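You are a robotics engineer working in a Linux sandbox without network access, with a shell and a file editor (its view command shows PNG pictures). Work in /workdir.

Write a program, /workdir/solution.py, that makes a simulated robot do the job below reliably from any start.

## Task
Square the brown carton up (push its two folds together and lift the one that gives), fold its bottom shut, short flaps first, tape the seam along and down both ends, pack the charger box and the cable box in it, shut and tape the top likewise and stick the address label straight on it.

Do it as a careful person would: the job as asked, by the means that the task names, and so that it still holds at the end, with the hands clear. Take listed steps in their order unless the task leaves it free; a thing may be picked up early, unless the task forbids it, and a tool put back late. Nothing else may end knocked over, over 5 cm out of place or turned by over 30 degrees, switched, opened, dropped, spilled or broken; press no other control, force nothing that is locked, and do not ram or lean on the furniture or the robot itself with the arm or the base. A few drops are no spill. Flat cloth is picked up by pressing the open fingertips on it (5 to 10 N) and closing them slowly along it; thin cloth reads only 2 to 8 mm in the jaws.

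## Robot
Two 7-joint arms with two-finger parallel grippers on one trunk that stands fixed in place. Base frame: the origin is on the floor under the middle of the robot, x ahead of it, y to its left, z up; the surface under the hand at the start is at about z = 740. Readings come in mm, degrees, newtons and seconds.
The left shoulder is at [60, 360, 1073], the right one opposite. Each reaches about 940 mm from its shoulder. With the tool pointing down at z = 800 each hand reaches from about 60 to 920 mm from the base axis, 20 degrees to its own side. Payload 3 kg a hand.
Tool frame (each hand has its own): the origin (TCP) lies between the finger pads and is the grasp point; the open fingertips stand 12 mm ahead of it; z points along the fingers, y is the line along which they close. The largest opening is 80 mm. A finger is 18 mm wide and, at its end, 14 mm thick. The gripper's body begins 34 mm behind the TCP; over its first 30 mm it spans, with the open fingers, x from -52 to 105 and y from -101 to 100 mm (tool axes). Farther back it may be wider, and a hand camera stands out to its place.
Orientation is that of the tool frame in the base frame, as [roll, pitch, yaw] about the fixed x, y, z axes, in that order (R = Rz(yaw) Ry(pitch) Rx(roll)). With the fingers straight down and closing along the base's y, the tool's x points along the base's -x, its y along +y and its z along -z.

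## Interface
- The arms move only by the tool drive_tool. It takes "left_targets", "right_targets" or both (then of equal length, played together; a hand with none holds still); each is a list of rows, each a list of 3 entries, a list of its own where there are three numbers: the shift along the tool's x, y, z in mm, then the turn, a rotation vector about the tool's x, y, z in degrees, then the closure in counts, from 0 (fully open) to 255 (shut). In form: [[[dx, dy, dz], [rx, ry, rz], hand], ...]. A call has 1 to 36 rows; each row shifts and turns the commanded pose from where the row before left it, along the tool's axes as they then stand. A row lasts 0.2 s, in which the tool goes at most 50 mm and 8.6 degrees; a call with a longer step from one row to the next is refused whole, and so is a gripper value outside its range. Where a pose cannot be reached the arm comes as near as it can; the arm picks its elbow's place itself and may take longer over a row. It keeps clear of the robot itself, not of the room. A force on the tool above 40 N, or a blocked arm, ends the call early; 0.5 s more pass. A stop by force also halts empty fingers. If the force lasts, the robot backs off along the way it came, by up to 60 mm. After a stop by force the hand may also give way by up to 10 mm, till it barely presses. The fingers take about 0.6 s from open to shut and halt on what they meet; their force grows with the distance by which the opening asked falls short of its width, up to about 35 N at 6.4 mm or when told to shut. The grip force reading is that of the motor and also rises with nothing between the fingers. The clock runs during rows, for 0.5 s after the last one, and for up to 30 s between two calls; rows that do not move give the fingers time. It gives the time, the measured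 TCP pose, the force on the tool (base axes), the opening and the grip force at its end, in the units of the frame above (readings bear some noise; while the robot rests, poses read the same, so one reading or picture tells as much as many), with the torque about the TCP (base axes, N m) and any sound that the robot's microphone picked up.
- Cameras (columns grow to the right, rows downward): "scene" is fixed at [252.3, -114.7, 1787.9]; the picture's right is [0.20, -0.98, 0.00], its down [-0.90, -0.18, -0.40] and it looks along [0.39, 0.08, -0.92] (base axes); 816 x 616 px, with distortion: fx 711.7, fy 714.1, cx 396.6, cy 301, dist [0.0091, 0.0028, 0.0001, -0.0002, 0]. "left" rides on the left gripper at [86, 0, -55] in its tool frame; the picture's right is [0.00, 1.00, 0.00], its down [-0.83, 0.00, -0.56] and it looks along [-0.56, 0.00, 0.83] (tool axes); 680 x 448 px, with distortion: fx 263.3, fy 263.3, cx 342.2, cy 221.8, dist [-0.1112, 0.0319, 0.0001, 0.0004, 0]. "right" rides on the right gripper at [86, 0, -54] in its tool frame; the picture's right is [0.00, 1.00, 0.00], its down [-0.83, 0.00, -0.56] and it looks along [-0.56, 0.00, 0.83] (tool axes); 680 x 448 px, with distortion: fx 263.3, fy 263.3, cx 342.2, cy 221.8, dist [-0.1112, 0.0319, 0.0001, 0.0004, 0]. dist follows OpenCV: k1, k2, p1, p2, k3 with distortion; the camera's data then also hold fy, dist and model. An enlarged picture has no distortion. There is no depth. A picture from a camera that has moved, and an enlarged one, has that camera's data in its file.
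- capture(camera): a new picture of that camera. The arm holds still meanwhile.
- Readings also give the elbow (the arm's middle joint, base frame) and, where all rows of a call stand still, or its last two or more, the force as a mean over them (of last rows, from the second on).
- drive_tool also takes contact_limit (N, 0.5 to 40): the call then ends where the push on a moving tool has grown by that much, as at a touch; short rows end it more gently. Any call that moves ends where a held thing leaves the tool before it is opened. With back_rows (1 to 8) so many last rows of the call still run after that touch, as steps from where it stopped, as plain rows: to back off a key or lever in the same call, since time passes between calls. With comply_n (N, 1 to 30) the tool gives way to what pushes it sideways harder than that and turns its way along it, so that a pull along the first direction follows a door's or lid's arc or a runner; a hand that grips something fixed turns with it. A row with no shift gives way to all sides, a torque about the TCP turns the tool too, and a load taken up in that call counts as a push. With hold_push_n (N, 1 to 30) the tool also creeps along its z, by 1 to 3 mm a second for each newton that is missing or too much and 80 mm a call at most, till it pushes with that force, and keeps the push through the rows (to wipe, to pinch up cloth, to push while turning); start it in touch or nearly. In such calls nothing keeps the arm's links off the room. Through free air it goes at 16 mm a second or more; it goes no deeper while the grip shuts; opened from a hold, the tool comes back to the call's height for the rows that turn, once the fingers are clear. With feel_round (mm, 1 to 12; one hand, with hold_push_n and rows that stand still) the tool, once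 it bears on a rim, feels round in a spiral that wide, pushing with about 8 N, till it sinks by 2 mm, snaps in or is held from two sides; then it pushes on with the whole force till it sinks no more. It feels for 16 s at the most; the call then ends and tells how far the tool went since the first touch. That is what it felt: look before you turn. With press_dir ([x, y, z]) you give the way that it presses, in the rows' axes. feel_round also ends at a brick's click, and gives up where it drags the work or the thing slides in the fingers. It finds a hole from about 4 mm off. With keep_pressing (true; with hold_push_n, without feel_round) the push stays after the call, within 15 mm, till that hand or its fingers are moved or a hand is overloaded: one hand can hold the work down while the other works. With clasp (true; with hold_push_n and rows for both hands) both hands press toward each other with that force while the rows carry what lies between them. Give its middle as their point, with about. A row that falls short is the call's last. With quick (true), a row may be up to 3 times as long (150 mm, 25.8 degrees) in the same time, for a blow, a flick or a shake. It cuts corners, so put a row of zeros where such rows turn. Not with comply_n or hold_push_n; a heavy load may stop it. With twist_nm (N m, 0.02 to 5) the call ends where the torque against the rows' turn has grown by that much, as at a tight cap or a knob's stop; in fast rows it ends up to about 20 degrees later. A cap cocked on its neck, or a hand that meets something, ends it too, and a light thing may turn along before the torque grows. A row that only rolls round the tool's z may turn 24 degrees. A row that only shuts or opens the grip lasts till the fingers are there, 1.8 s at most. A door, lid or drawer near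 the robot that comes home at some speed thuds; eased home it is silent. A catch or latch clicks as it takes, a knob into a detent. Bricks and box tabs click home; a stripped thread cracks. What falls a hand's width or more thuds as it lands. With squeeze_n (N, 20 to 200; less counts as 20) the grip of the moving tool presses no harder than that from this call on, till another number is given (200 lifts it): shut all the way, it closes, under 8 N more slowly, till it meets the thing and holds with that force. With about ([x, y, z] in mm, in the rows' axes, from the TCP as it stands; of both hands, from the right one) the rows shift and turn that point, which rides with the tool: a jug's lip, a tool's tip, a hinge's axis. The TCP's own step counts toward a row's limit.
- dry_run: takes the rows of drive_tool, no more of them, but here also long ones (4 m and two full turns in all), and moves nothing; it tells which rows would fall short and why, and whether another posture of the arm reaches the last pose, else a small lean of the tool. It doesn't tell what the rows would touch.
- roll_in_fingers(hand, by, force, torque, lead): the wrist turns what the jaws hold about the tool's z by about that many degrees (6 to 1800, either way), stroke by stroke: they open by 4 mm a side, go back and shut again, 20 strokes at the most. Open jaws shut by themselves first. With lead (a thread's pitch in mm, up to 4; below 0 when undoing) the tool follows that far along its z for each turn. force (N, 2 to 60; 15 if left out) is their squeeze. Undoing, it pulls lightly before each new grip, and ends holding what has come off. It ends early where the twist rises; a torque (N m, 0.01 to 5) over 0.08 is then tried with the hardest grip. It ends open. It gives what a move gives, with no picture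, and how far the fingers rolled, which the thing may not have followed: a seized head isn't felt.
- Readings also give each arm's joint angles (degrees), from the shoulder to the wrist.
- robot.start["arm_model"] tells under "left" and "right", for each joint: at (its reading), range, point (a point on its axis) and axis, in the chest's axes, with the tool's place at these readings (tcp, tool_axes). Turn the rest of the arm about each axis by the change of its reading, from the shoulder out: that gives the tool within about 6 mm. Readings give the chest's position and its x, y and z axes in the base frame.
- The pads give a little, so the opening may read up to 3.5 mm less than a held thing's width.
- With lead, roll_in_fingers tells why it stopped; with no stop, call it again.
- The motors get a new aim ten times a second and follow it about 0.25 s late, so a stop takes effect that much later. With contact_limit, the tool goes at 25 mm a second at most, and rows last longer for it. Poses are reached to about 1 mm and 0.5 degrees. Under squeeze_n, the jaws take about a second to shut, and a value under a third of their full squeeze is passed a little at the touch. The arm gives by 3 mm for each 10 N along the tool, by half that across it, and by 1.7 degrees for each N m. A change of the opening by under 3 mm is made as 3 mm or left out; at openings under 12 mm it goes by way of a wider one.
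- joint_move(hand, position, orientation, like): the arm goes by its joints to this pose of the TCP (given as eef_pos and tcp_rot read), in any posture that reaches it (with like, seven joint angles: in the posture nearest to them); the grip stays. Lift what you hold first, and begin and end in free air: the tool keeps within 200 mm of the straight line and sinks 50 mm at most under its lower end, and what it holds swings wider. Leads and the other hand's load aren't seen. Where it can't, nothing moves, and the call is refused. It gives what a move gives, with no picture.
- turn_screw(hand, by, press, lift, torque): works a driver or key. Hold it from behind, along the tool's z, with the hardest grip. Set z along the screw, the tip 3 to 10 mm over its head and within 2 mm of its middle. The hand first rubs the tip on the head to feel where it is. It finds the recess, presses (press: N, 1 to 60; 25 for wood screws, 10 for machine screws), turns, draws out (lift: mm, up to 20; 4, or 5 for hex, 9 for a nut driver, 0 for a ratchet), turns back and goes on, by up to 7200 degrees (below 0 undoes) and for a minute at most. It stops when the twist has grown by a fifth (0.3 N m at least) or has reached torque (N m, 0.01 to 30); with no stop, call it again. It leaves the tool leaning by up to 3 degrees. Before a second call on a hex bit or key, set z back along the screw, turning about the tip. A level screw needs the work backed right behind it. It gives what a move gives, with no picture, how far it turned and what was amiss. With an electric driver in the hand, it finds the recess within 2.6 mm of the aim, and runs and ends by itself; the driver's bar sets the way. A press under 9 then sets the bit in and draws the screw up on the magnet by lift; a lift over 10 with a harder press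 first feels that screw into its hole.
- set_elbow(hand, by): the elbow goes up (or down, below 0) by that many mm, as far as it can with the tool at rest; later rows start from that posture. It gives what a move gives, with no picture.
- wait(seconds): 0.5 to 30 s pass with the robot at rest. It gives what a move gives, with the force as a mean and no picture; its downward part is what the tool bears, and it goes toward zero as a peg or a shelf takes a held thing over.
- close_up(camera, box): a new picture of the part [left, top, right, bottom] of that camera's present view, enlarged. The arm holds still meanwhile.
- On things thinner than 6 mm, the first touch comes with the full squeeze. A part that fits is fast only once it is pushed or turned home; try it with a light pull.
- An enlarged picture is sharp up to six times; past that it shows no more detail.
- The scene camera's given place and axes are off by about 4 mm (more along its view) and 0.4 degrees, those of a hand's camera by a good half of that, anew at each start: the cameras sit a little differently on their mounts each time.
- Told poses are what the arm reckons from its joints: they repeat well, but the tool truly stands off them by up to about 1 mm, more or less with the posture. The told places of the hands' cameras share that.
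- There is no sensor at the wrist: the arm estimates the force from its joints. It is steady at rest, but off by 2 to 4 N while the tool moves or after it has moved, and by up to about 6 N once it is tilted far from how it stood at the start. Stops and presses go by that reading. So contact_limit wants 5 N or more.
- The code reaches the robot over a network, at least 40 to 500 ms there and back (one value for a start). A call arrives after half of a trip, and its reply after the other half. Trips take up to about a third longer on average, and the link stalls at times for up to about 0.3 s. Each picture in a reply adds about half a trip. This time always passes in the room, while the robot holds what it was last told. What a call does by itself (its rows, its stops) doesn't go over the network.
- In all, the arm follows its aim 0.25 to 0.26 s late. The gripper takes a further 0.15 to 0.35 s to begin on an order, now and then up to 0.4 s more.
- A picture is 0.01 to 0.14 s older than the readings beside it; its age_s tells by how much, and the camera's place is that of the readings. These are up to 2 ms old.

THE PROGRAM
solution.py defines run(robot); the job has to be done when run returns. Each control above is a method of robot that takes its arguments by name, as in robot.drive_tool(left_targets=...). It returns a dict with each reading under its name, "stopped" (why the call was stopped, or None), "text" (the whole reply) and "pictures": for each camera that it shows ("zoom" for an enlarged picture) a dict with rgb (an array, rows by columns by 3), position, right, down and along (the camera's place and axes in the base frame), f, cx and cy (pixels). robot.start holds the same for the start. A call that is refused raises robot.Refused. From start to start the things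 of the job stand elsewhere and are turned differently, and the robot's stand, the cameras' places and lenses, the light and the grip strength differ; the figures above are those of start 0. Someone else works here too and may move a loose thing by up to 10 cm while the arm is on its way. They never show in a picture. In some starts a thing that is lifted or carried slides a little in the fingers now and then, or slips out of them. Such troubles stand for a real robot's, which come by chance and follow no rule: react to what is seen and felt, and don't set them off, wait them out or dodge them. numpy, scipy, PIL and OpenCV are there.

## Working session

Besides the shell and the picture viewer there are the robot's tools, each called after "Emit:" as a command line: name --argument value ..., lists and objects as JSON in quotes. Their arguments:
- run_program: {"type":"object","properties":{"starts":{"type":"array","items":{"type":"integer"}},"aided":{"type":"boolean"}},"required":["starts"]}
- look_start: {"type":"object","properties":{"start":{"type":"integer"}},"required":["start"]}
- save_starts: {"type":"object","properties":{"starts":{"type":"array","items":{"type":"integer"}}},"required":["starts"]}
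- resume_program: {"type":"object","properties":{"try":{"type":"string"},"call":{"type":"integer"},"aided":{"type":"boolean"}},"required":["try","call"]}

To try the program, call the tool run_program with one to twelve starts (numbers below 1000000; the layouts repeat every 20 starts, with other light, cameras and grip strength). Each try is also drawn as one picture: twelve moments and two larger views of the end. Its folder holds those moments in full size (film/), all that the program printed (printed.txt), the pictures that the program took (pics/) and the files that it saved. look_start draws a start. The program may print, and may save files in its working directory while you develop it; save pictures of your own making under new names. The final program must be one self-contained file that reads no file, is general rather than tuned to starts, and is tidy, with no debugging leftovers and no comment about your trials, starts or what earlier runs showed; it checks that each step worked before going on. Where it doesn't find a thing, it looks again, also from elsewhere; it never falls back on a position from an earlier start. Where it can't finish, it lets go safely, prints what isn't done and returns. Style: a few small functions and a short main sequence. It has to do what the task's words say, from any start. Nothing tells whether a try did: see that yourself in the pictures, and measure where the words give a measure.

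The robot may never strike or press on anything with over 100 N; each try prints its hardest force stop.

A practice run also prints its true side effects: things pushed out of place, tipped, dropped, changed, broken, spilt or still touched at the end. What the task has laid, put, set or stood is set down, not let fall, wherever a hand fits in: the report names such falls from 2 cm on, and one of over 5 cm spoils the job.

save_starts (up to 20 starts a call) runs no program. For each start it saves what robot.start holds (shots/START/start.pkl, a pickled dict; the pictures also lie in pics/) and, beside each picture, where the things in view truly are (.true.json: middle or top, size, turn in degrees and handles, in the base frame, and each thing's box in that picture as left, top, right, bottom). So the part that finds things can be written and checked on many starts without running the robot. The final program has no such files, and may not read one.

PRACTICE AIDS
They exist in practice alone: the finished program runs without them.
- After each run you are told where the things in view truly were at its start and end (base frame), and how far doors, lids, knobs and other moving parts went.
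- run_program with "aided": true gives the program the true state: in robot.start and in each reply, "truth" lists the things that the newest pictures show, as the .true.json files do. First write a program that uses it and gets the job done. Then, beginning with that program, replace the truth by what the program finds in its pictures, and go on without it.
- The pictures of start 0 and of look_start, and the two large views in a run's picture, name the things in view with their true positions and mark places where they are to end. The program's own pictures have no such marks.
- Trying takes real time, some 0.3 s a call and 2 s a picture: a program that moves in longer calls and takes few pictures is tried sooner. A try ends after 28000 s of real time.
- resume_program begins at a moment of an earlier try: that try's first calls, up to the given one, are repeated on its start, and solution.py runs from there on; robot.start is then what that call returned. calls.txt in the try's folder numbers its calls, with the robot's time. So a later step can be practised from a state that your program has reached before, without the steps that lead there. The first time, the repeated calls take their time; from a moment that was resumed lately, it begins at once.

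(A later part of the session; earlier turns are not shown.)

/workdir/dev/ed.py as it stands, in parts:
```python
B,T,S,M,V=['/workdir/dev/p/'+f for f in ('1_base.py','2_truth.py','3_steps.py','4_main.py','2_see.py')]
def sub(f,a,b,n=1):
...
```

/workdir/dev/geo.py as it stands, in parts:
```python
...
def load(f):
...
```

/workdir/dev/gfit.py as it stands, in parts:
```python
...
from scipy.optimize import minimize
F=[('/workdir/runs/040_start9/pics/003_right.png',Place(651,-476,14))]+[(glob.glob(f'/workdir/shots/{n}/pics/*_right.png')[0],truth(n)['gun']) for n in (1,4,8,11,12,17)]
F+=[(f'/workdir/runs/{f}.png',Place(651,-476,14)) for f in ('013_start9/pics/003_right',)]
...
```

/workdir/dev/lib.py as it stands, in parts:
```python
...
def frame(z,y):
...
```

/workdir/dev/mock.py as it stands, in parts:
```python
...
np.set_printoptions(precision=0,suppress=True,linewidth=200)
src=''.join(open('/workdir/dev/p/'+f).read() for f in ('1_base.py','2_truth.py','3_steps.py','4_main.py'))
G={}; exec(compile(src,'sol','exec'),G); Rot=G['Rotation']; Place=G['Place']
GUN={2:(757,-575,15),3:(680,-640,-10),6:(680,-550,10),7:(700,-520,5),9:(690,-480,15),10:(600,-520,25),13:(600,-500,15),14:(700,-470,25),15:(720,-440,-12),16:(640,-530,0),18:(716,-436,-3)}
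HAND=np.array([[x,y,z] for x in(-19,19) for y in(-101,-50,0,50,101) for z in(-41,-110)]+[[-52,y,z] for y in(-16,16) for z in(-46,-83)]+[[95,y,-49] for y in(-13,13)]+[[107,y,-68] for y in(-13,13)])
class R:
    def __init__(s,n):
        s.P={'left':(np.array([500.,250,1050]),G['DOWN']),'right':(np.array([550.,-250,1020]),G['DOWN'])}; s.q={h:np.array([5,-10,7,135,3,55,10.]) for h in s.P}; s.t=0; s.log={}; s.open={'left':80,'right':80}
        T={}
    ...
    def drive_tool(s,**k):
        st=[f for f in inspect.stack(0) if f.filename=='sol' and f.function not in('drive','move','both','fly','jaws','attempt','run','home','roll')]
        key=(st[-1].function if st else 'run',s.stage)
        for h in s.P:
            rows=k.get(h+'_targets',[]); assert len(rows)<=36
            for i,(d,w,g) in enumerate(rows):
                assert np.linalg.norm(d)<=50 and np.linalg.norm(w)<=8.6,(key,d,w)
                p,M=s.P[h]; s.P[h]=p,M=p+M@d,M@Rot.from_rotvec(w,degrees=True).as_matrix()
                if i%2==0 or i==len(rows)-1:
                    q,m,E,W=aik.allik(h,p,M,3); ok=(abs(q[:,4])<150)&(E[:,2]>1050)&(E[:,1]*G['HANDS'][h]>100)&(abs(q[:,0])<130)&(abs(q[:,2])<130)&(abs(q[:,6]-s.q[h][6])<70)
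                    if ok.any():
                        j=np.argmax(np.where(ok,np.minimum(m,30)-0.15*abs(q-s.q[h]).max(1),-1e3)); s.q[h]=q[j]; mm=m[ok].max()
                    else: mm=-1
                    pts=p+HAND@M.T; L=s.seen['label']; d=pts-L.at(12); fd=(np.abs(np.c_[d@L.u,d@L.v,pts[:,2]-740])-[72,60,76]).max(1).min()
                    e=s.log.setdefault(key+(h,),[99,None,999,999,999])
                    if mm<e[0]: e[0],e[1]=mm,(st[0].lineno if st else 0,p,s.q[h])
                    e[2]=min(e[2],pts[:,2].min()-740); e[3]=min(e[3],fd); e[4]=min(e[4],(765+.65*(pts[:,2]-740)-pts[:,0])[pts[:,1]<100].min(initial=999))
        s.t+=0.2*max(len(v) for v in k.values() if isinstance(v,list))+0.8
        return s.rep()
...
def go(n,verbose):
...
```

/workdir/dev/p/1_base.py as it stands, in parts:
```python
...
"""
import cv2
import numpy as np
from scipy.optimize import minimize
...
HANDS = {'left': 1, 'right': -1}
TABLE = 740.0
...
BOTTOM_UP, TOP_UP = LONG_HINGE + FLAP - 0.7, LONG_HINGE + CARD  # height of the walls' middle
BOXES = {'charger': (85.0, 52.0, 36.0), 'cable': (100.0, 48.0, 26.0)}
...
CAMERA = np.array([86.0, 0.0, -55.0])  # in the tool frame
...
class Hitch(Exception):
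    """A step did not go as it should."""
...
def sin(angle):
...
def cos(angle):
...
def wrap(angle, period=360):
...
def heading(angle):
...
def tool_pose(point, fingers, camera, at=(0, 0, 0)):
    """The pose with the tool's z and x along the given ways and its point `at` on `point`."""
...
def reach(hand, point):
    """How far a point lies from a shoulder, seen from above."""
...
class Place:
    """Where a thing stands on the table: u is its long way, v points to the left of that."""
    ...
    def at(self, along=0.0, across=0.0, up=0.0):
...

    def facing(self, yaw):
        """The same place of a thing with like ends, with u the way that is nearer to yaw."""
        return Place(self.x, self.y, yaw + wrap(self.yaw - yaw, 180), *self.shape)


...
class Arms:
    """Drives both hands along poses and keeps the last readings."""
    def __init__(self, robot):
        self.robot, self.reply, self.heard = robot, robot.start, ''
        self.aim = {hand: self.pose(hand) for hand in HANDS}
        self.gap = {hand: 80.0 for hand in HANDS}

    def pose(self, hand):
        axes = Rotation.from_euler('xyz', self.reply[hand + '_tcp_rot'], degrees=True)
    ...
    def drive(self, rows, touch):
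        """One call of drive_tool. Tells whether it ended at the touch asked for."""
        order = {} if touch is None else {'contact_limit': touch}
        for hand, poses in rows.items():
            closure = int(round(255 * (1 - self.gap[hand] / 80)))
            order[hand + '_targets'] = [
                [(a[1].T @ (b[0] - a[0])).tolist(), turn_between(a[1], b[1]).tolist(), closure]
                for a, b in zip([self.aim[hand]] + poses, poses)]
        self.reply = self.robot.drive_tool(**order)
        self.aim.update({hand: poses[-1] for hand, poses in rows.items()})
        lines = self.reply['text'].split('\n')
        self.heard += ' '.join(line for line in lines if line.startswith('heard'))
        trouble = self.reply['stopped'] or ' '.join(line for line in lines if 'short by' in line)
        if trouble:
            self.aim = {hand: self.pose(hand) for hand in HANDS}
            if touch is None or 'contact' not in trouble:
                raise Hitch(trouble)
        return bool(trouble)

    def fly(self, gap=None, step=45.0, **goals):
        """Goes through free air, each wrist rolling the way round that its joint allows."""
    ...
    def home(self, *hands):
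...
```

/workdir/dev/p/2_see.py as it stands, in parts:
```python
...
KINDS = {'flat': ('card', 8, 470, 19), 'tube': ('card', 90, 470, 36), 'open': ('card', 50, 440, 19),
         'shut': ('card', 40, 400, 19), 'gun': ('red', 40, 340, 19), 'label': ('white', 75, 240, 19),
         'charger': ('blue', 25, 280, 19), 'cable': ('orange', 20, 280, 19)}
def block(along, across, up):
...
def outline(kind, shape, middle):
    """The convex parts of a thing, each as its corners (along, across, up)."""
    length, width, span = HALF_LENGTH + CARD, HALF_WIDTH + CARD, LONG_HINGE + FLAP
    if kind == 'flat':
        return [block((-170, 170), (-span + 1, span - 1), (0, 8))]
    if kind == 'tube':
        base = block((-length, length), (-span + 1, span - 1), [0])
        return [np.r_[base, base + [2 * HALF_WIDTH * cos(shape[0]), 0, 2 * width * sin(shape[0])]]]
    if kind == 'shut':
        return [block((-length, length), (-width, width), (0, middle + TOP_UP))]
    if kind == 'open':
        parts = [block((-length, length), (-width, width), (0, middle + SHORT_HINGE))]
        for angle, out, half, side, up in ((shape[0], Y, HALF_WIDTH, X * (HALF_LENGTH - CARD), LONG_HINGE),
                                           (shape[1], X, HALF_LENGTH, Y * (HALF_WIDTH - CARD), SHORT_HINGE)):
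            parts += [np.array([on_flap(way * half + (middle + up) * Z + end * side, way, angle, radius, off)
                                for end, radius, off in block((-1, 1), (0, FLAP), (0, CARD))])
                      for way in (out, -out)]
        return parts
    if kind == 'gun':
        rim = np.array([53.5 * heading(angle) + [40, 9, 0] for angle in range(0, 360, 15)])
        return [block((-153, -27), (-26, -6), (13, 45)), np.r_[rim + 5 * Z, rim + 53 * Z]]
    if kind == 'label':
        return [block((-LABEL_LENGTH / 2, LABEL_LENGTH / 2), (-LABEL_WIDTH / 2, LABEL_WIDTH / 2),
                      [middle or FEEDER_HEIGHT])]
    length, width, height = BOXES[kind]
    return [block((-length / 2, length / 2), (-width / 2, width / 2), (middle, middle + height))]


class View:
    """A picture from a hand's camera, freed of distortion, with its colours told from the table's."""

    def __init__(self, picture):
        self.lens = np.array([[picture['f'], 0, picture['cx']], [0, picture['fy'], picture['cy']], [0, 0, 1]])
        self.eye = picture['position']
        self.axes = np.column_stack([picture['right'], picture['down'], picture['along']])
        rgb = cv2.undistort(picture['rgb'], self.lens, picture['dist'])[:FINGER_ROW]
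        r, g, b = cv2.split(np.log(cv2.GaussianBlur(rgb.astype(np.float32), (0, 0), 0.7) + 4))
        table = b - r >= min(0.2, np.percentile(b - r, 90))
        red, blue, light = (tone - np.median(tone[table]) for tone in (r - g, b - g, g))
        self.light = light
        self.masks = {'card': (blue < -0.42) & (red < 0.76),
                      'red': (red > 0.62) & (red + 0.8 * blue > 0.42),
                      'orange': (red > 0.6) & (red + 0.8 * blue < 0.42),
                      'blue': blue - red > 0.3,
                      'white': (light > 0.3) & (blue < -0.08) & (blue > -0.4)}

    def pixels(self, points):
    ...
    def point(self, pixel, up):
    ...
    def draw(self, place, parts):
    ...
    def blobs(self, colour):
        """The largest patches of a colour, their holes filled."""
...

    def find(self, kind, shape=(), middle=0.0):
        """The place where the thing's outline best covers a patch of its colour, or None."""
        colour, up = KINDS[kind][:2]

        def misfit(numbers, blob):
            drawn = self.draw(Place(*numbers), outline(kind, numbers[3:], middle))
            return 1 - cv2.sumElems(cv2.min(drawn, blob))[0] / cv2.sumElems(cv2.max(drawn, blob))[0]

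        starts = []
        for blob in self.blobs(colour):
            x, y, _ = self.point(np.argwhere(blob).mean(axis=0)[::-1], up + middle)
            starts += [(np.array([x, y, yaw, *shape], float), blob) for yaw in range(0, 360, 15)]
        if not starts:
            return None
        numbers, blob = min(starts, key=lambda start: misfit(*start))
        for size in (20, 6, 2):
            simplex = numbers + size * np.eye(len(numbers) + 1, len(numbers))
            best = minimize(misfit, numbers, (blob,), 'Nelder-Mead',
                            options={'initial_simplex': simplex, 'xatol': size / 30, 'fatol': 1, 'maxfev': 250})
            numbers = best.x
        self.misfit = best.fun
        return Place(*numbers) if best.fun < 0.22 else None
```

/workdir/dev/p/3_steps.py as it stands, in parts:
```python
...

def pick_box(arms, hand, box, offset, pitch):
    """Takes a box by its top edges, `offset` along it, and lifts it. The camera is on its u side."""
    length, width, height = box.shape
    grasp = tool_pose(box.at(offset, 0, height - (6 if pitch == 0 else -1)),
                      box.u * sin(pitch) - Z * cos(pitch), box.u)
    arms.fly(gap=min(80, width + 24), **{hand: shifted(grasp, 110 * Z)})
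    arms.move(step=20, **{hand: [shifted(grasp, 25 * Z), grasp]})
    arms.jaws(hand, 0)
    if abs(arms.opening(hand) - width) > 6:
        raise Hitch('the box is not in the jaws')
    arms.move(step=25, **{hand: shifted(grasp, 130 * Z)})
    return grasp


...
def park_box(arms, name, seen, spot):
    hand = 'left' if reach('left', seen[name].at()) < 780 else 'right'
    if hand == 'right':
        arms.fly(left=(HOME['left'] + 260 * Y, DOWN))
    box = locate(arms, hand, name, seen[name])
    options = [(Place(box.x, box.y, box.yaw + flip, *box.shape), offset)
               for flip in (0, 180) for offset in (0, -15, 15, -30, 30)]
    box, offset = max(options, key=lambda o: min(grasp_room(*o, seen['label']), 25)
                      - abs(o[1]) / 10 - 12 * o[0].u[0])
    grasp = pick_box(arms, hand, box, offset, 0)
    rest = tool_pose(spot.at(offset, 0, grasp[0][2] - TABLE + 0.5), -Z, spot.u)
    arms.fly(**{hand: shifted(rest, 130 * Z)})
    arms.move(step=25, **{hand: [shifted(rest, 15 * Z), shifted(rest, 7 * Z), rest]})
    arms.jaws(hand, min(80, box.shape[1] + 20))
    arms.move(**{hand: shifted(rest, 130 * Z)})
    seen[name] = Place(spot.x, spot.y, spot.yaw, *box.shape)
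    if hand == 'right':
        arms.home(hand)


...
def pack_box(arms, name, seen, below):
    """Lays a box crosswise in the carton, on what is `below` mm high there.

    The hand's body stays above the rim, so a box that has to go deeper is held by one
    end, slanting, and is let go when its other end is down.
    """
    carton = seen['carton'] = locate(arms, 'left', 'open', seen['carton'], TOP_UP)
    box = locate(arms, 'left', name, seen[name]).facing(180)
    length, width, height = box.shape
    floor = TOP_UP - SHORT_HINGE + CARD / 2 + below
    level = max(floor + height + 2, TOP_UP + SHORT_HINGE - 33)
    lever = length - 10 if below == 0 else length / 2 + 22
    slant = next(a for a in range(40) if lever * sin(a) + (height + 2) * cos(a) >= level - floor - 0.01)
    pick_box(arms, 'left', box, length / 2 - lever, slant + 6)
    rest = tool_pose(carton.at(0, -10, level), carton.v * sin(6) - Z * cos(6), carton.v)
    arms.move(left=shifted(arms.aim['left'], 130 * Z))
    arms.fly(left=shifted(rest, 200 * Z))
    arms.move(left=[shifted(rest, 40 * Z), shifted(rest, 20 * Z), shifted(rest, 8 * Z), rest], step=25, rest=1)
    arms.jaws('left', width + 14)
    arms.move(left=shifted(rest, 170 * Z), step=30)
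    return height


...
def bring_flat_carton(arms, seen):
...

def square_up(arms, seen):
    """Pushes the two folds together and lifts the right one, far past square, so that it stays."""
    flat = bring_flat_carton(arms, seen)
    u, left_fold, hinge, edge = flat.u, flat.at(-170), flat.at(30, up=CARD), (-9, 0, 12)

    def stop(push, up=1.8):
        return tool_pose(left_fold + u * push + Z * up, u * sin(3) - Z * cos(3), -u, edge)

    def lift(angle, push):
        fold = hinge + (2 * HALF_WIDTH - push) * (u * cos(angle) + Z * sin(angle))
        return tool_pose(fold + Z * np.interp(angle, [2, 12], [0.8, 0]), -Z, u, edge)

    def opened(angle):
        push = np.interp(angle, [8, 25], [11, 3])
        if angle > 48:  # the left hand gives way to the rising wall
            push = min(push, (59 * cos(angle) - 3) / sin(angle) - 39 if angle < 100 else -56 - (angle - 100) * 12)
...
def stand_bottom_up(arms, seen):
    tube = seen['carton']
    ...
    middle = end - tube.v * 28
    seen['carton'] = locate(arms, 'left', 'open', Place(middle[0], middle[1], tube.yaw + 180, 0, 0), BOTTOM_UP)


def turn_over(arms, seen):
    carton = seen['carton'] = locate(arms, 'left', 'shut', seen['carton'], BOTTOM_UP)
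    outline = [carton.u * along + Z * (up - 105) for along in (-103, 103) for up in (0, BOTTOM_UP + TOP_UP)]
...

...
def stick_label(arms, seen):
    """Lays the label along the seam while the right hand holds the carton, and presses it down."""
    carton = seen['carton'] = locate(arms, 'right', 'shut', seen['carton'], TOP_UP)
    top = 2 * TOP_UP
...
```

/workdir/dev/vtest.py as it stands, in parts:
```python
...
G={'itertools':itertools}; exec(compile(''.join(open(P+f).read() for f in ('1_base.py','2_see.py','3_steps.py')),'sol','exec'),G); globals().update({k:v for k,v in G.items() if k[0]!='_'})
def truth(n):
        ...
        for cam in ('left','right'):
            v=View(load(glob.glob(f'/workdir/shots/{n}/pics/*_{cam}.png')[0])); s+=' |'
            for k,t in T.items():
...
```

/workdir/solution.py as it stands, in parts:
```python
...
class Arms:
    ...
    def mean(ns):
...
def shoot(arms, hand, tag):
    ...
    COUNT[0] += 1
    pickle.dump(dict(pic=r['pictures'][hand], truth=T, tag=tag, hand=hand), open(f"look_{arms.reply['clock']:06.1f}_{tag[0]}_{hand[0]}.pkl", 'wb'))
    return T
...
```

```bash
cd /workdir/dev; python - <<'E'
from ed import *
sub(B,"import cv2\n","import itertools\n\nimport cv2\n")
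sub(B,"        self.gap = {hand: 80.0 for hand in HANDS}\n","        self.gap = {hand: 80.0 for hand in HANDS}\n        self.camera_offset = {hand: np.zeros(3) for hand in HANDS}\n")
sub(V,"""        rim = np.array([53.5 * heading(angle) + [40, 9, 0] for angle in range(0, 360, 15)])
        return [block((-153, -27), (-26, -6), (13, 45)), np.r_[rim + 5 * Z, rim + 53 * Z]]
""","""        ring = np.array([heading(angle) for angle in range(0, 360, 15)])
        handle = ring[:, [2, 0, 1]] * [0, 12, 19] + [0, -16, 29]
        return [np.r_[handle - 152 * X, handle - 26 * X], 35.5 * ring + [36, 8.5, 53]]
""")
sub(V,"def __init__(self, picture):","def __init__(self, picture, offset=0.0):")
sub(V,"self.eye = picture['position']\n","self.eye = picture['position'] + offset\n")
s=open(V).read(); i=s.index("    def find(")
open(V,'w').write(s[:i]+'''    def find(self, kind, shape=(), middle=0.0):
        """The place where the thing's outline best covers a patch of its colour, or None."""
        colour, up = KINDS[kind][:2]

        def misfit(numbers, blob):
            drawn = self.draw(Place(*numbers), outline(kind, numbers[3:], middle))
            return 1 - cv2.sumElems(cv2.min(drawn, blob))[0] / cv2.sumElems(cv2.max(drawn, blob))[0]

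        fits = []
        for blob in self.blobs(colour):
            x, y, _ = self.point(np.argwhere(blob).mean(axis=0)[::-1], up + middle)
            numbers = min((np.array([x, y, yaw, *shape], float) for yaw in range(0, 360, 15)),
                          key=lambda start: misfit(start, blob))
            if misfit(numbers, blob) < 0.75:
                for size in (20, 6, 2):
                    simplex = numbers + size * np.eye(len(numbers) + 1, len(numbers))
                    numbers = minimize(misfit, numbers, (blob,), 'Nelder-Mead', options={
                        'initial_simplex': simplex, 'xatol': size / 30, 'fatol': 1, 'maxfev': 250}).x
                fits.append((misfit(numbers, blob), tuple(numbers)))
        self.misfit, numbers = min(fits, default=(1, ()))
        if self.misfit > 0.2:
            return None
        return self.by_slits(Place(*numbers)) if kind == 'flat' else Place(*numbers)

    def by_slits(self, flat):
        """Turns the flat carton's u to the fold that gives: the dark slits between the flaps lie off the other way."""
        def light(slit):
            points = block(np.arange(-8, 9) + slit, np.r_[-112:-58:3, 60:114:3], [8]) @ [flat.u, flat.v, Z]
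            spots = self.pixels(flat.at() + points).astype(np.float32).reshape(17, -1, 2)
            return cv2.remap(self.light, spots, None, cv2.INTER_LINEAR, borderMode=cv2.BORDER_REPLICATE).mean(axis=1)

        return Place(flat.x, flat.y, flat.yaw + (0 if np.ptp(light(-30)) > np.ptp(light(30)) else 180))


def view_pose(hand, point, distance, slant=19, side=0):
    """A pose from which the hand's camera sees the point: from the robot, or turned to its own side."""
    lean = max(slant - 19, np.interp(reach(hand, point), [620, 820], [0, 18]))
    ahead = heading(-HANDS[hand] * side)
    eye = point + distance * (Z * cos(lean + 19) - ahead * sin(lean + 19))
    return tool_pose(eye, ahead * sin(lean) - Z * cos(lean), -ahead, CAMERA)


def snap(arms, hand):
    picture = arms.robot.capture(camera=hand)['pictures'][hand]
    return View(picture, arms.pose(hand)[1] @ arms.camera_offset[hand])


def look(arms, hand, kind, guess, middle=0.0, farther=0.0, side=0):
    _, up, distance, slant = KINDS[kind]
    arms.fly(**{hand: view_pose(hand, guess.at(up=up + middle), distance + farther, slant, side)})
    return snap(arms, hand).find(kind, guess.shape, middle)


def locate(arms, hand, kind, guess, middle=0.0):
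    """Finds a thing from close above; if it is not where it was, looks from farther off and from the side."""
    wider = [(guess, 100, 0), (guess, 100, 70), (Place(600, 200 * HANDS[hand], 0, *guess.shape), 150, 0)]
    for _ in range(4):
        found = look(arms, hand, kind, guess, middle)
        if found and found.distance(guess) < 45:
            return found if kind in ('flat', 'gun') else found.facing(guess.yaw)
        while wider and not found:
            spot, farther, side = wider.pop(0)
            found = look(arms, hand, kind, spot, middle, farther, side)
        if not found:
            break
        guess = found.facing(guess.yaw)
    raise Hitch(f'no {kind} thing is to be seen')


def survey(arms):
    """Finds all five things roughly, with both hands' cameras."""
    seen = {}
    for x, left, right in ((640, 110, -400), (740, 220, -300), (520, 30, -480)):
        arms.fly(left=view_pose('left', np.array([x, left, TABLE]), 540),
                 right=view_pose('right', np.array([x, right, TABLE]), 540))
        views = {hand: snap(arms, hand) for hand in HANDS}
        for kind in ('flat', 'gun', 'label', 'charger', 'cable'):
            for hand in ('right', 'left') if kind in ('flat', 'gun') else HANDS:
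                seen[kind] = seen.get(kind) or views[hand].find(kind)
        if all(seen.values()):
            arms.home('right')
            seen['carton'], seen['label'] = seen.pop('flat'), seen['label'].facing(0)
            return seen
    raise Hitch('not found: ' + ', '.join(kind for kind in seen if not seen[kind]))


def calibrate(arms, hand, flat):
    """Learns how the camera sits on its mount: its error turns with the hand, the carton stays."""
    places, turns = [], []
    for side in (100, 0):
        places.append(look(arms, hand, 'flat', flat, side=side))
        turns.append(arms.pose(hand)[1][:2, :2])
    if all(places):
        offset = np.linalg.solve(turns[0] - turns[1], (places[1].at() - places[0].at())[:2])
        if np.linalg.norm(offset) < 10:
            arms.camera_offset[hand][:2] += offset
''')
s=open(S).read()
s=s.replace("length, width, height = box.shape\n    grasp","length, width, height = size\n    grasp").replace("def pick_box(arms, hand, box, offset, pitch)","def pick_box(arms, hand, box, size, offset, pitch)")
s=s.replace("box.yaw + flip, *box.shape)","box.yaw + flip)").replace("pick_box(arms, hand, box, offset, 0)","pick_box(arms, hand, box, BOXES[name], offset, 0)").replace("box.shape[1] + 20","BOXES[name][1] + 20")
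s=s.replace("seen[name] = Place(spot.x, spot.y, spot.yaw, *box.shape)","seen[name] = spot").replace("length, width, height = box.shape","length, width, height = BOXES[name]").replace("'left', box, length / 2","'left', box, BOXES[name], length / 2")
s=s.replace("Place(middle[0], middle[1], tube.yaw + 180, 0, 0)","Place(middle[0], middle[1], tube.yaw + 180, 0, 0)")
s=s.replace("locate(arms, 'left', 'shut', seen['carton'], BOTTOM_UP)","locate(arms, 'left', 'shut', seen['carton'].bare(), BOTTOM_UP)").replace("locate(arms, 'right', 'shut', seen['carton'], TOP_UP)","locate(arms, 'right', 'shut', seen['carton'].bare(), TOP_UP)")
open(S,'w').write(s)
sub(B,"    def facing(self, yaw):","""    def shaped(self, *shape):
        return Place(self.x, self.y, self.yaw, *shape)

    def facing(self, yaw):""")
sub(S,".bare()",".shaped()",0)
sub(S,"""    flat = bring_flat_carton(arms, seen)
""","""    flat = bring_flat_carton(arms, seen)
""")
sub(M,"""    square_up(arms, seen)
""","""    flat = bring_flat_carton(arms, seen)
    arms.home('right')
    calibrate(arms, 'left', flat)
    arms.home('left')
    calibrate(arms, 'right', flat)
    square_up(arms, seen)
""")
E
cat > p/5_dev.py <<'E'


# ---- DEV
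import pickle, sys, traceback
_look, _snap, _attempt = look, snap, attempt
def snap(arms, hand):
    r = arms.robot.capture(camera=hand); picture = r['pictures'][hand]
    arms.shot = dict(pic=picture, offset=arms.pose(hand)[1] @ arms.camera_offset[hand], truth=r.get('truth'))
    return View(picture, arms.shot['offset'])
def look(arms, hand, kind, guess, middle=0.0, farther=0.0, side=0):
    _, up, distance, slant = KINDS[kind]
    arms.fly(**{hand: view_pose(hand, guess.at(up=up + middle), distance + farther, slant, side)})
    v = snap(arms, hand); p = v.find(kind, guess.shape, middle); n = arms.robot._n - 1
    pickle.dump(dict(arms.shot, kind=kind, shape=guess.shape, middle=middle, found=p and (p.x, p.y, p.yaw, *p.shape)), open(f'look_{n:03d}.pkl', 'wb'))
    print(f"#{n} t{arms.reply['clock']:.0f} {hand[0]} {kind}", 'NONE' if not p else ','.join(f'{a:.0f}' for a in (p.x, p.y, wrap(p.yaw), *p.shape)), f'({100 * v.misfit:.0f})')
    return p
_cal = calibrate
def calibrate(arms, hand, flat):
    _cal(arms, hand, flat); print('cal', hand, arms.camera_offset[hand].round(1))
LOG = open('log.txt', 'w')
_drive = Arms.drive
def drive(self, rows, touch):
    try:
        return _drive(self, rows, touch)
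    finally:
        f = [s for s in traceback.extract_stack() if s.name not in ('drive', 'move', 'both', 'fly', 'jaws', 'home', 'roll')][-1]
        r = self.reply
        print(f"#{self.robot._n - 1} t{r['clock']:.0f} {f.name}:{f.lineno}", *[f"{h[0].upper()}{np.round(r[h + '_eef_pos']).astype(int).tolist()} F{np.round(r[h + '_force']).astype(int).tolist()} T{np.round(r[h + '_torque'], 1).tolist()} o{r[h + '_opening']:.0f}".replace(', ', ',') for h in rows],
              *[l for l in r['text'].split('\n') if l.startswith(('heard', 'stopped')) or 'short by' in l], file=LOG, flush=True)
Arms.drive = drive
E
cat > build.sh <<'E'
#!/bin/bash
# build.sh [main file] [dev file]
cd /workdir/dev/p
cat 1_base.py 2_see.py 3_steps.py ${1:-4_main.py} ${2-5_dev.py} > /workdir/solution.py
python -m py_compile /workdir/solution.py && wc -l /workdir/solution.py
E
./build.sh; python - <<'E'
from vtest import *
for f in ('002_left','003_right'):
    v=View(load(f'/workdir/runs/040_start9/pics/{f}.png'))
    for k in ('flat','gun','label','charger','cable'):
        t=time.time(); p=v.find(k); print(f,k,p and (round(p.x),round(p.y),round(wrap(p.yaw))),round(v.misfit,2),round(time.time()-t,2))
for n in range(20):
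    t=truth(n).get('flat'); s=''
    for cam in ('left','right'):
        v=View(load(glob.glob(f'/workdir/shots/{n}/pics/*_{cam}.png')[0])); p=v.find('flat')
        if t: s+=' NONE' if not p else f' {p.x-t.x:.0f},{p.y-t.y:.0f},{wrap(p.yaw-t.yaw):.0f}({100*v.misfit:.0f})'
    print(n,s,end=';')
E
```

```text
878 /workdir/solution.py
002_left flat (523, -215, -123) 0.03 0.05
002_left gun (648, -476, 13) 0.08 0.04
002_left label (745, 84, -2) 0.04 0.02
002_left charger (598, 128, 43) 0.03 0.01
002_left cable (486, 244, 168) 0.05 0.03
003_right flat (525, -213, -124) 0.04 0.03
003_right gun None 0.67 0.04
003_right label (745, 79, -3) 0.04 0.03
003_right charger (599, 122, 45) 0.06 0.01
003_right cable None 0.4 0.02
0 ;1  0,-5,0(3) -1,3,0(2);2  -3,-6,0(2) -5,-3,-1(2);3  -1,-6,-1(3) 5,0,-1(3);4  4,-2,-1(2) 5,-2,0(3);5  -41,53,92(10) 0,-4,0(9);6  14,-62,-90(1) -1,5,1(2);7  NONE -1,-0,0(3);8  3,-3,1(2) 5,1,1(2);9  -7,-3,0(2) -0,-1,0(3);10  4,-7,1(2) -7,-4,-0(3);11  4,-5,-0(2) 2,-0,-1(5);12 ;13  3,-10,1(1) -4,2,0(2);14  NONE -2,-5,-1(3);15  -1,-5,-0(3) 5,-1,-0(2);16  3,-8,0(2) 1,-3,-1(3);17  5,-7,-1(2) 3,-3,-1(5);18 ;19 ;
```

```bash
cd /workdir/dev; python - <<'E'
from vshow import *
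pic=load('/workdir/runs/040_start9/pics/003_right.png'); v=View(pic)
m=v.masks['red'].astype('u1'); n,l,st,c=cv2.connectedComponentsWithStats(m); print(st[st[:,4]>30])
for f in ('/workdir/runs/040_start9/pics/002_left.png',):
    v=View(load(f)); m=v.masks['red'].astype('u1'); n,l,st,c=cv2.connectedComponentsWithStats(m); print(st[st[:,4]>30])
v=View(pic); b=v.blobs('red')[0]; n,l,st,c=cv2.connectedComponentsWithStats(b); print(st)
x,y,_=v.point(np.argwhere(b).mean(0)[::-1],40); print(x,y)
E
```

```text
[[     0      0    680    282 189611]
 [   260     88     40     77   1214]
 [   295    174     37     32    935]]
[[     0      0    680    282 190139]
 [     0    126     34     38    678]
 [    21    173     44     33    943]]
[[     0      0    680    282 189611]
 [   260     88     40     77   1214]
 [   295    174     37     32    935]]
611.4529052794743 -491.85236077155923
```

```bash
cd /workdir/dev; python - <<'E'
from ed import *
s=open(V).read(); i=s.index("        def misfit(numbers, blob):"); j=s.index("            if misfit(numbers, blob) < 0.75")
open(V,'w').write(s[:i]+'''        def drawn(numbers):
            return self.draw(Place(*numbers), outline(kind, numbers[3:], middle))

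        def misfit(numbers, blob):
            image = drawn(numbers)
            return 1 - cv2.sumElems(cv2.min(image, blob))[0] / cv2.sumElems(cv2.max(image, blob))[0]

        def centre(image):
            sums = cv2.moments(image)
            return self.point(np.array([sums['m10'], sums['m01']]) / max(sums['m00'], 1), up + middle)[:2]

        fits = []
        for blob in self.blobs(colour):
            spot = centre(blob)
            numbers = min((np.r_[2 * spot - centre(drawn([*spot, yaw, *shape])), yaw, shape] for yaw in range(0, 360, 15)),
                          key=lambda start: misfit(start, blob))
'''+s[j:])
s=open('mock.py').read()
s=s.replace("src=''.join(open('/workdir/dev/p/'+f).read() for f in ('1_base.py','2_truth.py','3_steps.py','4_main.py'))","src=''.join(open('/workdir/dev/p/'+f).read() for f in ('1_base.py','2_see.py','3_steps.py','4_main.py'))")
s=s.replace("Place=G['Place']\n","""Place=G['Place']
def true_place(T,k):
    if k=='flat': t=T['brown carton']; p=np.array(t['centre'][:2])+70*G['heading'](t['yaw'])[:2]; return Place(*p,t['yaw'])
    t=T[{'gun':'red tape gun','label':'address label'}.get(k,k+' box')]; return Place(*t['centre'][:2],t['yaw']+(0 if k=='gun' else 90))
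G['true_place']=true_place
""")
i=s.index("def locate("); j=s.index("def go(")
s=s[:i]+'''def look(arms,hand,kind,guess,middle=0,farther=0,side=0):
    _,up,d,sl=G['KINDS'][kind]; arms.fly(**{hand:G['view_pose'](hand,guess.at(up=up+middle),d+farther,sl,side)})
    st=[f for f in inspect.stack(0)]; fn=[f.function for f in st]
    if kind=='flat' and getattr(arms,'dr',0): return G['FLAT_STATION']
    if kind=='flat': arms.dr=1
    if 'spread_flaps' in fn: return Place(guess.x,guess.y,guess.yaw,-45,0 if st[fn.index('spread_flaps')].frame.f_locals['long'] else -28)
    return guess
G['look']=look
'''+s[j:]
s=s.replace("'home','roll')","'home','roll','locate')")
open('mock.py','w').write(s)
E
./build.sh; python - <<'E'
from vtest import *
for f in ('002_left','003_right'):
    v=View(load(f'/workdir/runs/040_start9/pics/{f}.png'))
    for k in ('flat','gun','label','charger','cable'):
        t=time.time(); p=v.find(k); print(k,p and (round(p.x),round(p.y),round(wrap(p.yaw))),round(v.misfit,2),round(time.time()-t,2),end='; ')
E
python mock.py q 9 4 2>&1 | tail -12
```

```text
885 /workdir/solution.py
flat (523, -215, -123) 0.03 0.14; gun (648, -476, 13) 0.08 0.07; label (745, 84, -2) 0.04 0.06; charger (598, 128, 43) 0.03 0.03; cable (486, 244, 169) 0.05 0.06; flat (525, -213, -124) 0.04 0.08; gun (649, -477, 14) 0.06 0.07; label (744, 79, -3) 0.04 0.09; charger (599, 123, 46) 0.06 0.03; cable None 0.4 0.03; sol:168: UserWarning: Gimbal lock detected. Setting third angle to zero since it is not possible to uniquely determine all angles.
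layout 9 time 622
  stand_bottom_up 0 left m7 563 [ 515.  163. 1048.] [ 35.  20. -40. 120.  75. 114. 112.] tab37 feed77 board237
  stand_bottom_up 0 right m7 557 [ 394. -161. 1036.] [-44. -68.  57. 168. 105.  92.  22.] tab37 feed212 board286
  tape_seam 0 right m2 758 [ 288.  -75. 1054.] [-97.  56. 117. 172.  80.  37. -20.] tab68 feed165 board65
  tape_seam 1 right m5 758 [288. -75. 987.] [-85.  48.  99. 169.  82.  42. -35.] tab68 feed97 board22
layout 4 time 631
  clear_the_middle 0 right m22 437 [560. 262. 770.] [50. 77.  3. 37. -3. 66. 52.] tab71 feed31 board-19
  stand_bottom_up 0 left m7 563 [ 515.  163. 1048.] [ 35.  20. -40. 120.  75. 114. 112.] tab37 feed94 board237
  stand_bottom_up 0 right m7 557 [ 394. -161. 1036.] [-44. -68.  57. 168. 105.  92.  22.] tab37 feed254 board286
  tape_seam 0 right m2 758 [ 288.  -75. 1054.] [-97.  56. 117. 172.  80.  37. -20.] tab68 feed165 board65
  tape_seam 1 right m5 758 [288. -75. 987.] [-85.  48.  99. 169.  82.  42. -35.] tab68 feed97 board22
```

Emit:
run_program --starts '[9]' --aided true

```text
start 9: the program crashed; ended at 304 s after 131 calls; force stops 1, the hardest at 40 N; side effects: pc cable is still touched; picture: runs/041_start9/film.png
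truly, at the start (base frame, mm): brown carton middle [564.0, -154.0, 742.0], turned -123.0 degrees; charger box middle [603.0, 125.0, 758.0], turned 133.0 degrees; brown carton inside top [527.0, -130.0, 813.0], turned -123.0 degrees; cable box middle [490.0, 240.0, 753.0], turned -102.0 degrees; address label middle [748.0, 83.0, 815.0], turned -93.0 degrees; brown carton back wall middle [489.0, -271.0, 751.0], turned to 178.0 degrees (shut 90.0, open 0.0); brown carton back bottom flap middle [416.0, -225.0, 751.0], turned to 0.0 degrees (shut 90.0, open 0.0); brown carton right wall middle [473.0, -297.0, 744.0], turned to 2.0 degrees (shut 90.0, open 0.0); brown carton left wall middle [581.0, -128.0, 748.0], turned to 2.0 degrees (shut 90.0, open 0.0); brown carton right bottom flap middle [403.0, -252.0, 744.0], turned to -0.0 degrees (shut 90.0, open 0.0); brown carton front bottom flap middle [492.0, -107.0, 742.0], turned to 0.0 degrees (shut 90.0, open 0.0); brown carton back top flap middle [562.0, -318.0, 751.0], turned to 0.0 degrees (shut 90.0, open 0.0); brown carton left bottom flap middle [511.0, -84.0, 748.0], turned to 0.0 degrees (shut 90.0, open 0.0); brown carton right top flap middle [542.0, -341.0, 744.0], turned to -0.0 degrees (shut 90.0, open 0.0); brown carton front top flap middle [637.0, -200.0, 742.0], turned to 0.0 degrees (shut 90.0, open 0.0); brown carton left top flap middle [650.0, -173.0, 748.0], turned to 0.0 degrees (shut 90.0, open 0.0)
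truly, at the end (base frame, mm): brown carton middle [461.0, 103.0, 861.0], turned -173.0 degrees; charger box middle [548.0, 261.0, 758.0], turned 89.0 degrees; brown carton inside top [469.0, 32.0, 906.0], turned -173.0 degrees; cable box middle [424.0, 268.0, 753.0], turned -88.0 degrees; address label middle [748.0, 83.0, 815.0], turned -93.0 degrees; brown carton back wall middle [472.0, -40.0, 861.0], turned to 92.8 degrees (shut 90.0, open 0.0); brown carton back top flap middle [472.0, -40.0, 775.0], turned to 0.2 degrees (shut 90.0, open 0.0); brown carton front bottom flap middle [464.0, 77.0, 936.0], turned to 47.0 degrees (shut 90.0, open 0.0); brown carton back bottom flap middle [468.0, -12.0, 934.0], turned to 52.9 degrees (shut 90.0, open 0.0); brown carton left bottom flap middle [532.0, 41.0, 909.0], turned to 89.2 degrees (shut 90.0, open 0.0); brown carton right bottom flap middle [401.0, 22.0, 908.0], turned to 89.6 degrees (shut 90.0, open 0.0); brown carton right wall middle [365.0, 19.0, 861.0], turned to 87.2 degrees (shut 90.0, open 0.0); brown carton left wall middle [567.0, 44.0, 861.0], turned to 87.2 degrees (shut 90.0, open 0.0); brown carton right top flap middle [365.0, 19.0, 779.0], turned to 0.0 degrees (shut 90.0, open 0.0); brown carton left top flap middle [567.0, 44.0, 779.0], turned to -0.0 degrees (shut 90.0, open 0.0); label feeder middle [774.0, 82.0, 777.0], turned -93.0 degrees
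truly, parts that move: brown carton back wall turns from 90 (shut) to 0 (open) degrees: 178 at the start, 45 to 178 on the way, 92.8 at the end; brown carton back bottom flap turns from 90 (shut) to 0 (open) degrees: 0 at the start, -55.8 to 90.4 on the way, 52.9 at the end; brown carton right wall turns from 90 (shut) to 0 (open) degrees: 2 at the start, 2 to 135 on the way, 87.2 at the end; brown carton left wall turns from 90 (shut) to 0 (open) degrees: 2 at the start, 2 to 135 on the way, 87.2 at the end; brown carton right bottom flap turns from 90 (shut) to 0 (open) degrees: -0 at the start, -0 to 157.9 on the way, 89.6 at the end; brown carton front bottom flap turns from 90 (shut) to 0 (open) degrees: 0 at the start, -64.7 to 89.9 on the way, 47 at the end; brown carton back top flap turns from 90 (shut) to 0 (open) degrees: 0 at the start, -0.6 to 1.8 on the way, 0.2 at the end; brown carton left bottom flap turns from 90 (shut) to 0 (open) degrees: 0 at the start, 0 to 153.3 on the way, 89.2 at the end
#6 t6 l cable 487,242,168 (3)
#16 t22 l charger 599,127,43 (3)
#27 t40 r flat 527,-213,-123 (5)
#33 t56 r flat 469,-110,-103 (4)
#35 t57 r flat 469,-111,-102 (5)
#38 t62 l flat 469,-109,-102 (3)
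#40 t66 l flat 468,-108,-102 (3)
cal left [-0.4 -1.1  0. ]
#43 t72 r flat 469,-110,-102 (4)
#45 t75 r flat 470,-110,-102 (5)
cal right [ 0.7 -0.2  0. ]
#47 t76 r flat 469,-111,-103 (5)
#58 t112 r tube 488,-39,76,92 (9)
#68 t140 l open 453,-33,76,7,3 (5)
#74 t159 l open 450,-30,77,-40,2 (4)
#76 t161 l open 449,-29,76,-40,2 (4)
#83 t184 l open 449,-26,76,-40,39 (4)
#94 t208 l open 537,-43,7,-40,46 (3)
#102 t226 r gun 650,-477,14 (6)
   tape ['', 'heard: rip', 'heard: snap', '']  
#127 t296 l shut 462,32,6 (5)
#129 t298 l shut 467,31,5 (7)
Traceback (most recent call last):
  File "solution.py", line 845, in run
    turn_over(arms, seen)
    ~~~~~~~~~^^^^^^^^^^^^
  File "solution.py", line 582, in turn_over
    tip_over(arms, carton.at(up=105), carton.at(), carton.v, HALF_WIDTH + CARD, outline, (-180, 0), (-15, 15))
    ~~~~~~~~^^^^^^^^^^^^^^^^^^^^^^^^^^^^^^^^^^^^^^^^^^^^^^^^^^^^^^^^^^^^^^^^^^^^^^^^^^^^^^^^^^^^^^^^^^^^^^^^^^
  File "solution.py", line 558, in tip_over
    arms.both([clasp(start, 0, 40), clasp(start, 0, 12)], step=30)
    ~~~~~~~~~^^^^^^^^^^^^^^^^^^^^^^^^^^^^^^^^^^^^^^^^^^^^^^^^^^^^^
  File "solution.py", line 197, in both
    return self.move(left=[pair[0] for pair in pairs], right=[pair[1] for pair in pairs], **how)
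           ~~~~~~~~~^^^^^^^^^^^^^^^^^^^^^^^^^^^^^^^^^^^^^^^^^^^^^^^^^^^^^^^^^^^^^^^^^^^^^^^^^^^^
  File "solution.py", line 156, in move
    if self.drive({hand: poses[first:first + 36] for hand, poses in rows.items()}, touch):
       ~~~~~~~~~~^^^^^^^^^^^^^^^^^^^^^^^^^^^^^^^^^^^^^^^^^^^^^^^^^^^^^^^^^^^^^^^^^^^^^^^^
  File "solution.py", line 879, in drive
    return _drive(self, rows, touch)
  File "solution.py", line 176, in drive
    raise Hitch(trouble)
<run_path>.Hitch: stopped in row 6 (left hand): the force on the tool passed its limit at 40 N (the readings are from after the stop); the commanded pose is now the measured one
```

```bash
cd /workdir; sed -n '/^#9[5-9]/,$p' runs/041_start9/log.txt | cut -c1-200
```

```text
#95 t212 fold_long_flaps:692 L[462,100,1044] F[-2,-2,0] T[0.2,-0.2,0.0] o0 R[501,-202,1043] F[-1,-1,0] T[0.0,-0.2,-0.0] o0
#96 t213 fold_long_flaps:693 L[462,101,945] F[-2,-1,0] T[0.1,-0.2,0.1] o0 R[500,-202,943] F[0,0,1] T[0.0,0.0,0.0] o0
#97 t217 fold_long_flaps:694 L[478,-24,928] F[-2,1,5] T[0.1,-0.0,0.3] o0 R[487,-91,927] F[0,0,8] T[-0.2,-0.1,0.1] o0
#98 t219 fold_long_flaps:695 L[482,-54,927] F[-2,2,11] T[-0.1,0.1,0.2] o0 R[487,-91,927] F[0,0,12] T[-0.2,-0.2,0.1] o0
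#99 t220 fold_long_flaps:697 R[499,-195,1056] F[1,0,0] T[-0.1,-0.1,0.1] o0
#100 t224 fold_long_flaps:698 R[428,-381,1118] F[0,0,0] T[-0.1,0.0,-0.1] o0
#101 t226 look:867 R[622,-478,1045] F[-1,0,0] T[-0.1,-0.2,0.0] o0
#103 t228 pick_gun:709 R[604,-507,854] F[-1,2,2] T[-0.2,-0.0,0.0] o70
#104 t230 pick_gun:710 R[604,-506,765] F[0,-2,1] T[0.2,0.1,0.1] o70
#105 t232 pick_gun:711 R[604,-507,765] F[0,-1,2] T[0.2,0.2,-0.0] o22
#106 t235 pick_gun:714 R[538,-447,1025] F[0,-1,-6] T[-0.1,0.5,0.1] o22
#107 t240 lay_tape:748 R[779,-184,1155] F[0,-2,-3] T[-0.1,-0.1,-0.1] o22
#108 t243 lay_tape:749 R[756,-16,1033] F[0,-1,-2] T[-0.2,-0.1,0.1] o22
#109 t245 lay_tape:750 R[728,-20,1038] F[7,0,-3] T[0.2,-1.0,0.1] o22
#110 t249 lay_tape:751 R[676,-28,1094] F[9,-1,-2] T[0.0,-1.6,0.0] o28 heard: rip
#111 t252 lay_tape:754 L[519,11,931] F[-5,2,24] T[1.8,0.3,0.0] o0
#112 t259 lay_tape:756 R[450,-56,1064] F[0,-3,-2] T[-0.2,0.2,0.0] o22
#113 t260 lay_tape:756 R[445,-57,1059] F[0,-1,-2] T[-0.2,0.2,0.1] o22
#114 t264 lay_tape:757 R[295,-76,1051] F[0,-1,3] T[0.1,-0.6,0.1] o22 heard: snap
#115 t267 lay_tape:758 R[292,-76,1006] F[-4,-2,11] T[0.1,-1.6,0.0] o27
#116 t269 lay_tape:760 R[346,-69,1045] F[-9,-3,15] T[0.4,-1.6,-0.2] o30
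#117 t272 lay_tape:761 R[344,-69,1163] F[0,-1,-4] T[0.1,0.2,-0.1] o22
#118 t274 lay_tape:762 R[525,-247,1173] F[-2,0,-4] T[-0.0,-0.2,-0.2] o22
#119 t276 tape_seam:771 L[505,120,1078] F[-1,2,1] T[0.1,-0.0,0.1] o0
#120 t280 put_gun_down:718 R[538,-448,1024] F[1,0,-4] T[-0.3,0.5,0.0] o22
#121 t284 put_gun_down:719 R[603,-506,765] F[0,-1,-4] T[-0.0,0.2,0.0] o22
#122 t286 put_gun_down:720 R[603,-506,765] F[0,-1,-1] T[0.1,-0.0,-0.0] o70
#123 t287 put_gun_down:721 R[604,-506,914] F[0,2,-1] T[-0.2,0.0,-0.0] o70
#124 t289 put_gun_down:722 R[428,-382,1116] F[2,1,1] T[-0.1,0.1,0.0] o70
#125 t292 tape_seam:773 L[430,331,1120] F[-2,-1,-4] T[0.2,-0.3,0.0] o0
#126 t296 look:867 L[490,-40,1224] F[0,-1,-2] T[0.2,-0.1,0.0] o0
#128 t298 look:867 L[418,32,1224] F[-2,-1,-2] T[0.1,-0.2,0.1] o0
#130 t302 tip_over:557 L[453,177,977] F[1,3,1] T[0.2,0.1,0.0] o51 R[479,-117,974] F[-1,0,1] T[-0.1,-0.2,-0.1] o50
#131 t304 tip_over:558 L[455,159,852] F[1,3,-1] T[-0.0,-0.1,0.1] o51 R[477,-95,850] F[0,0,0] T[-0.1,-0.1,0.1] o50 stopped in row 6 (left hand): the force on the tool passed its limit at 40 N (the read
```

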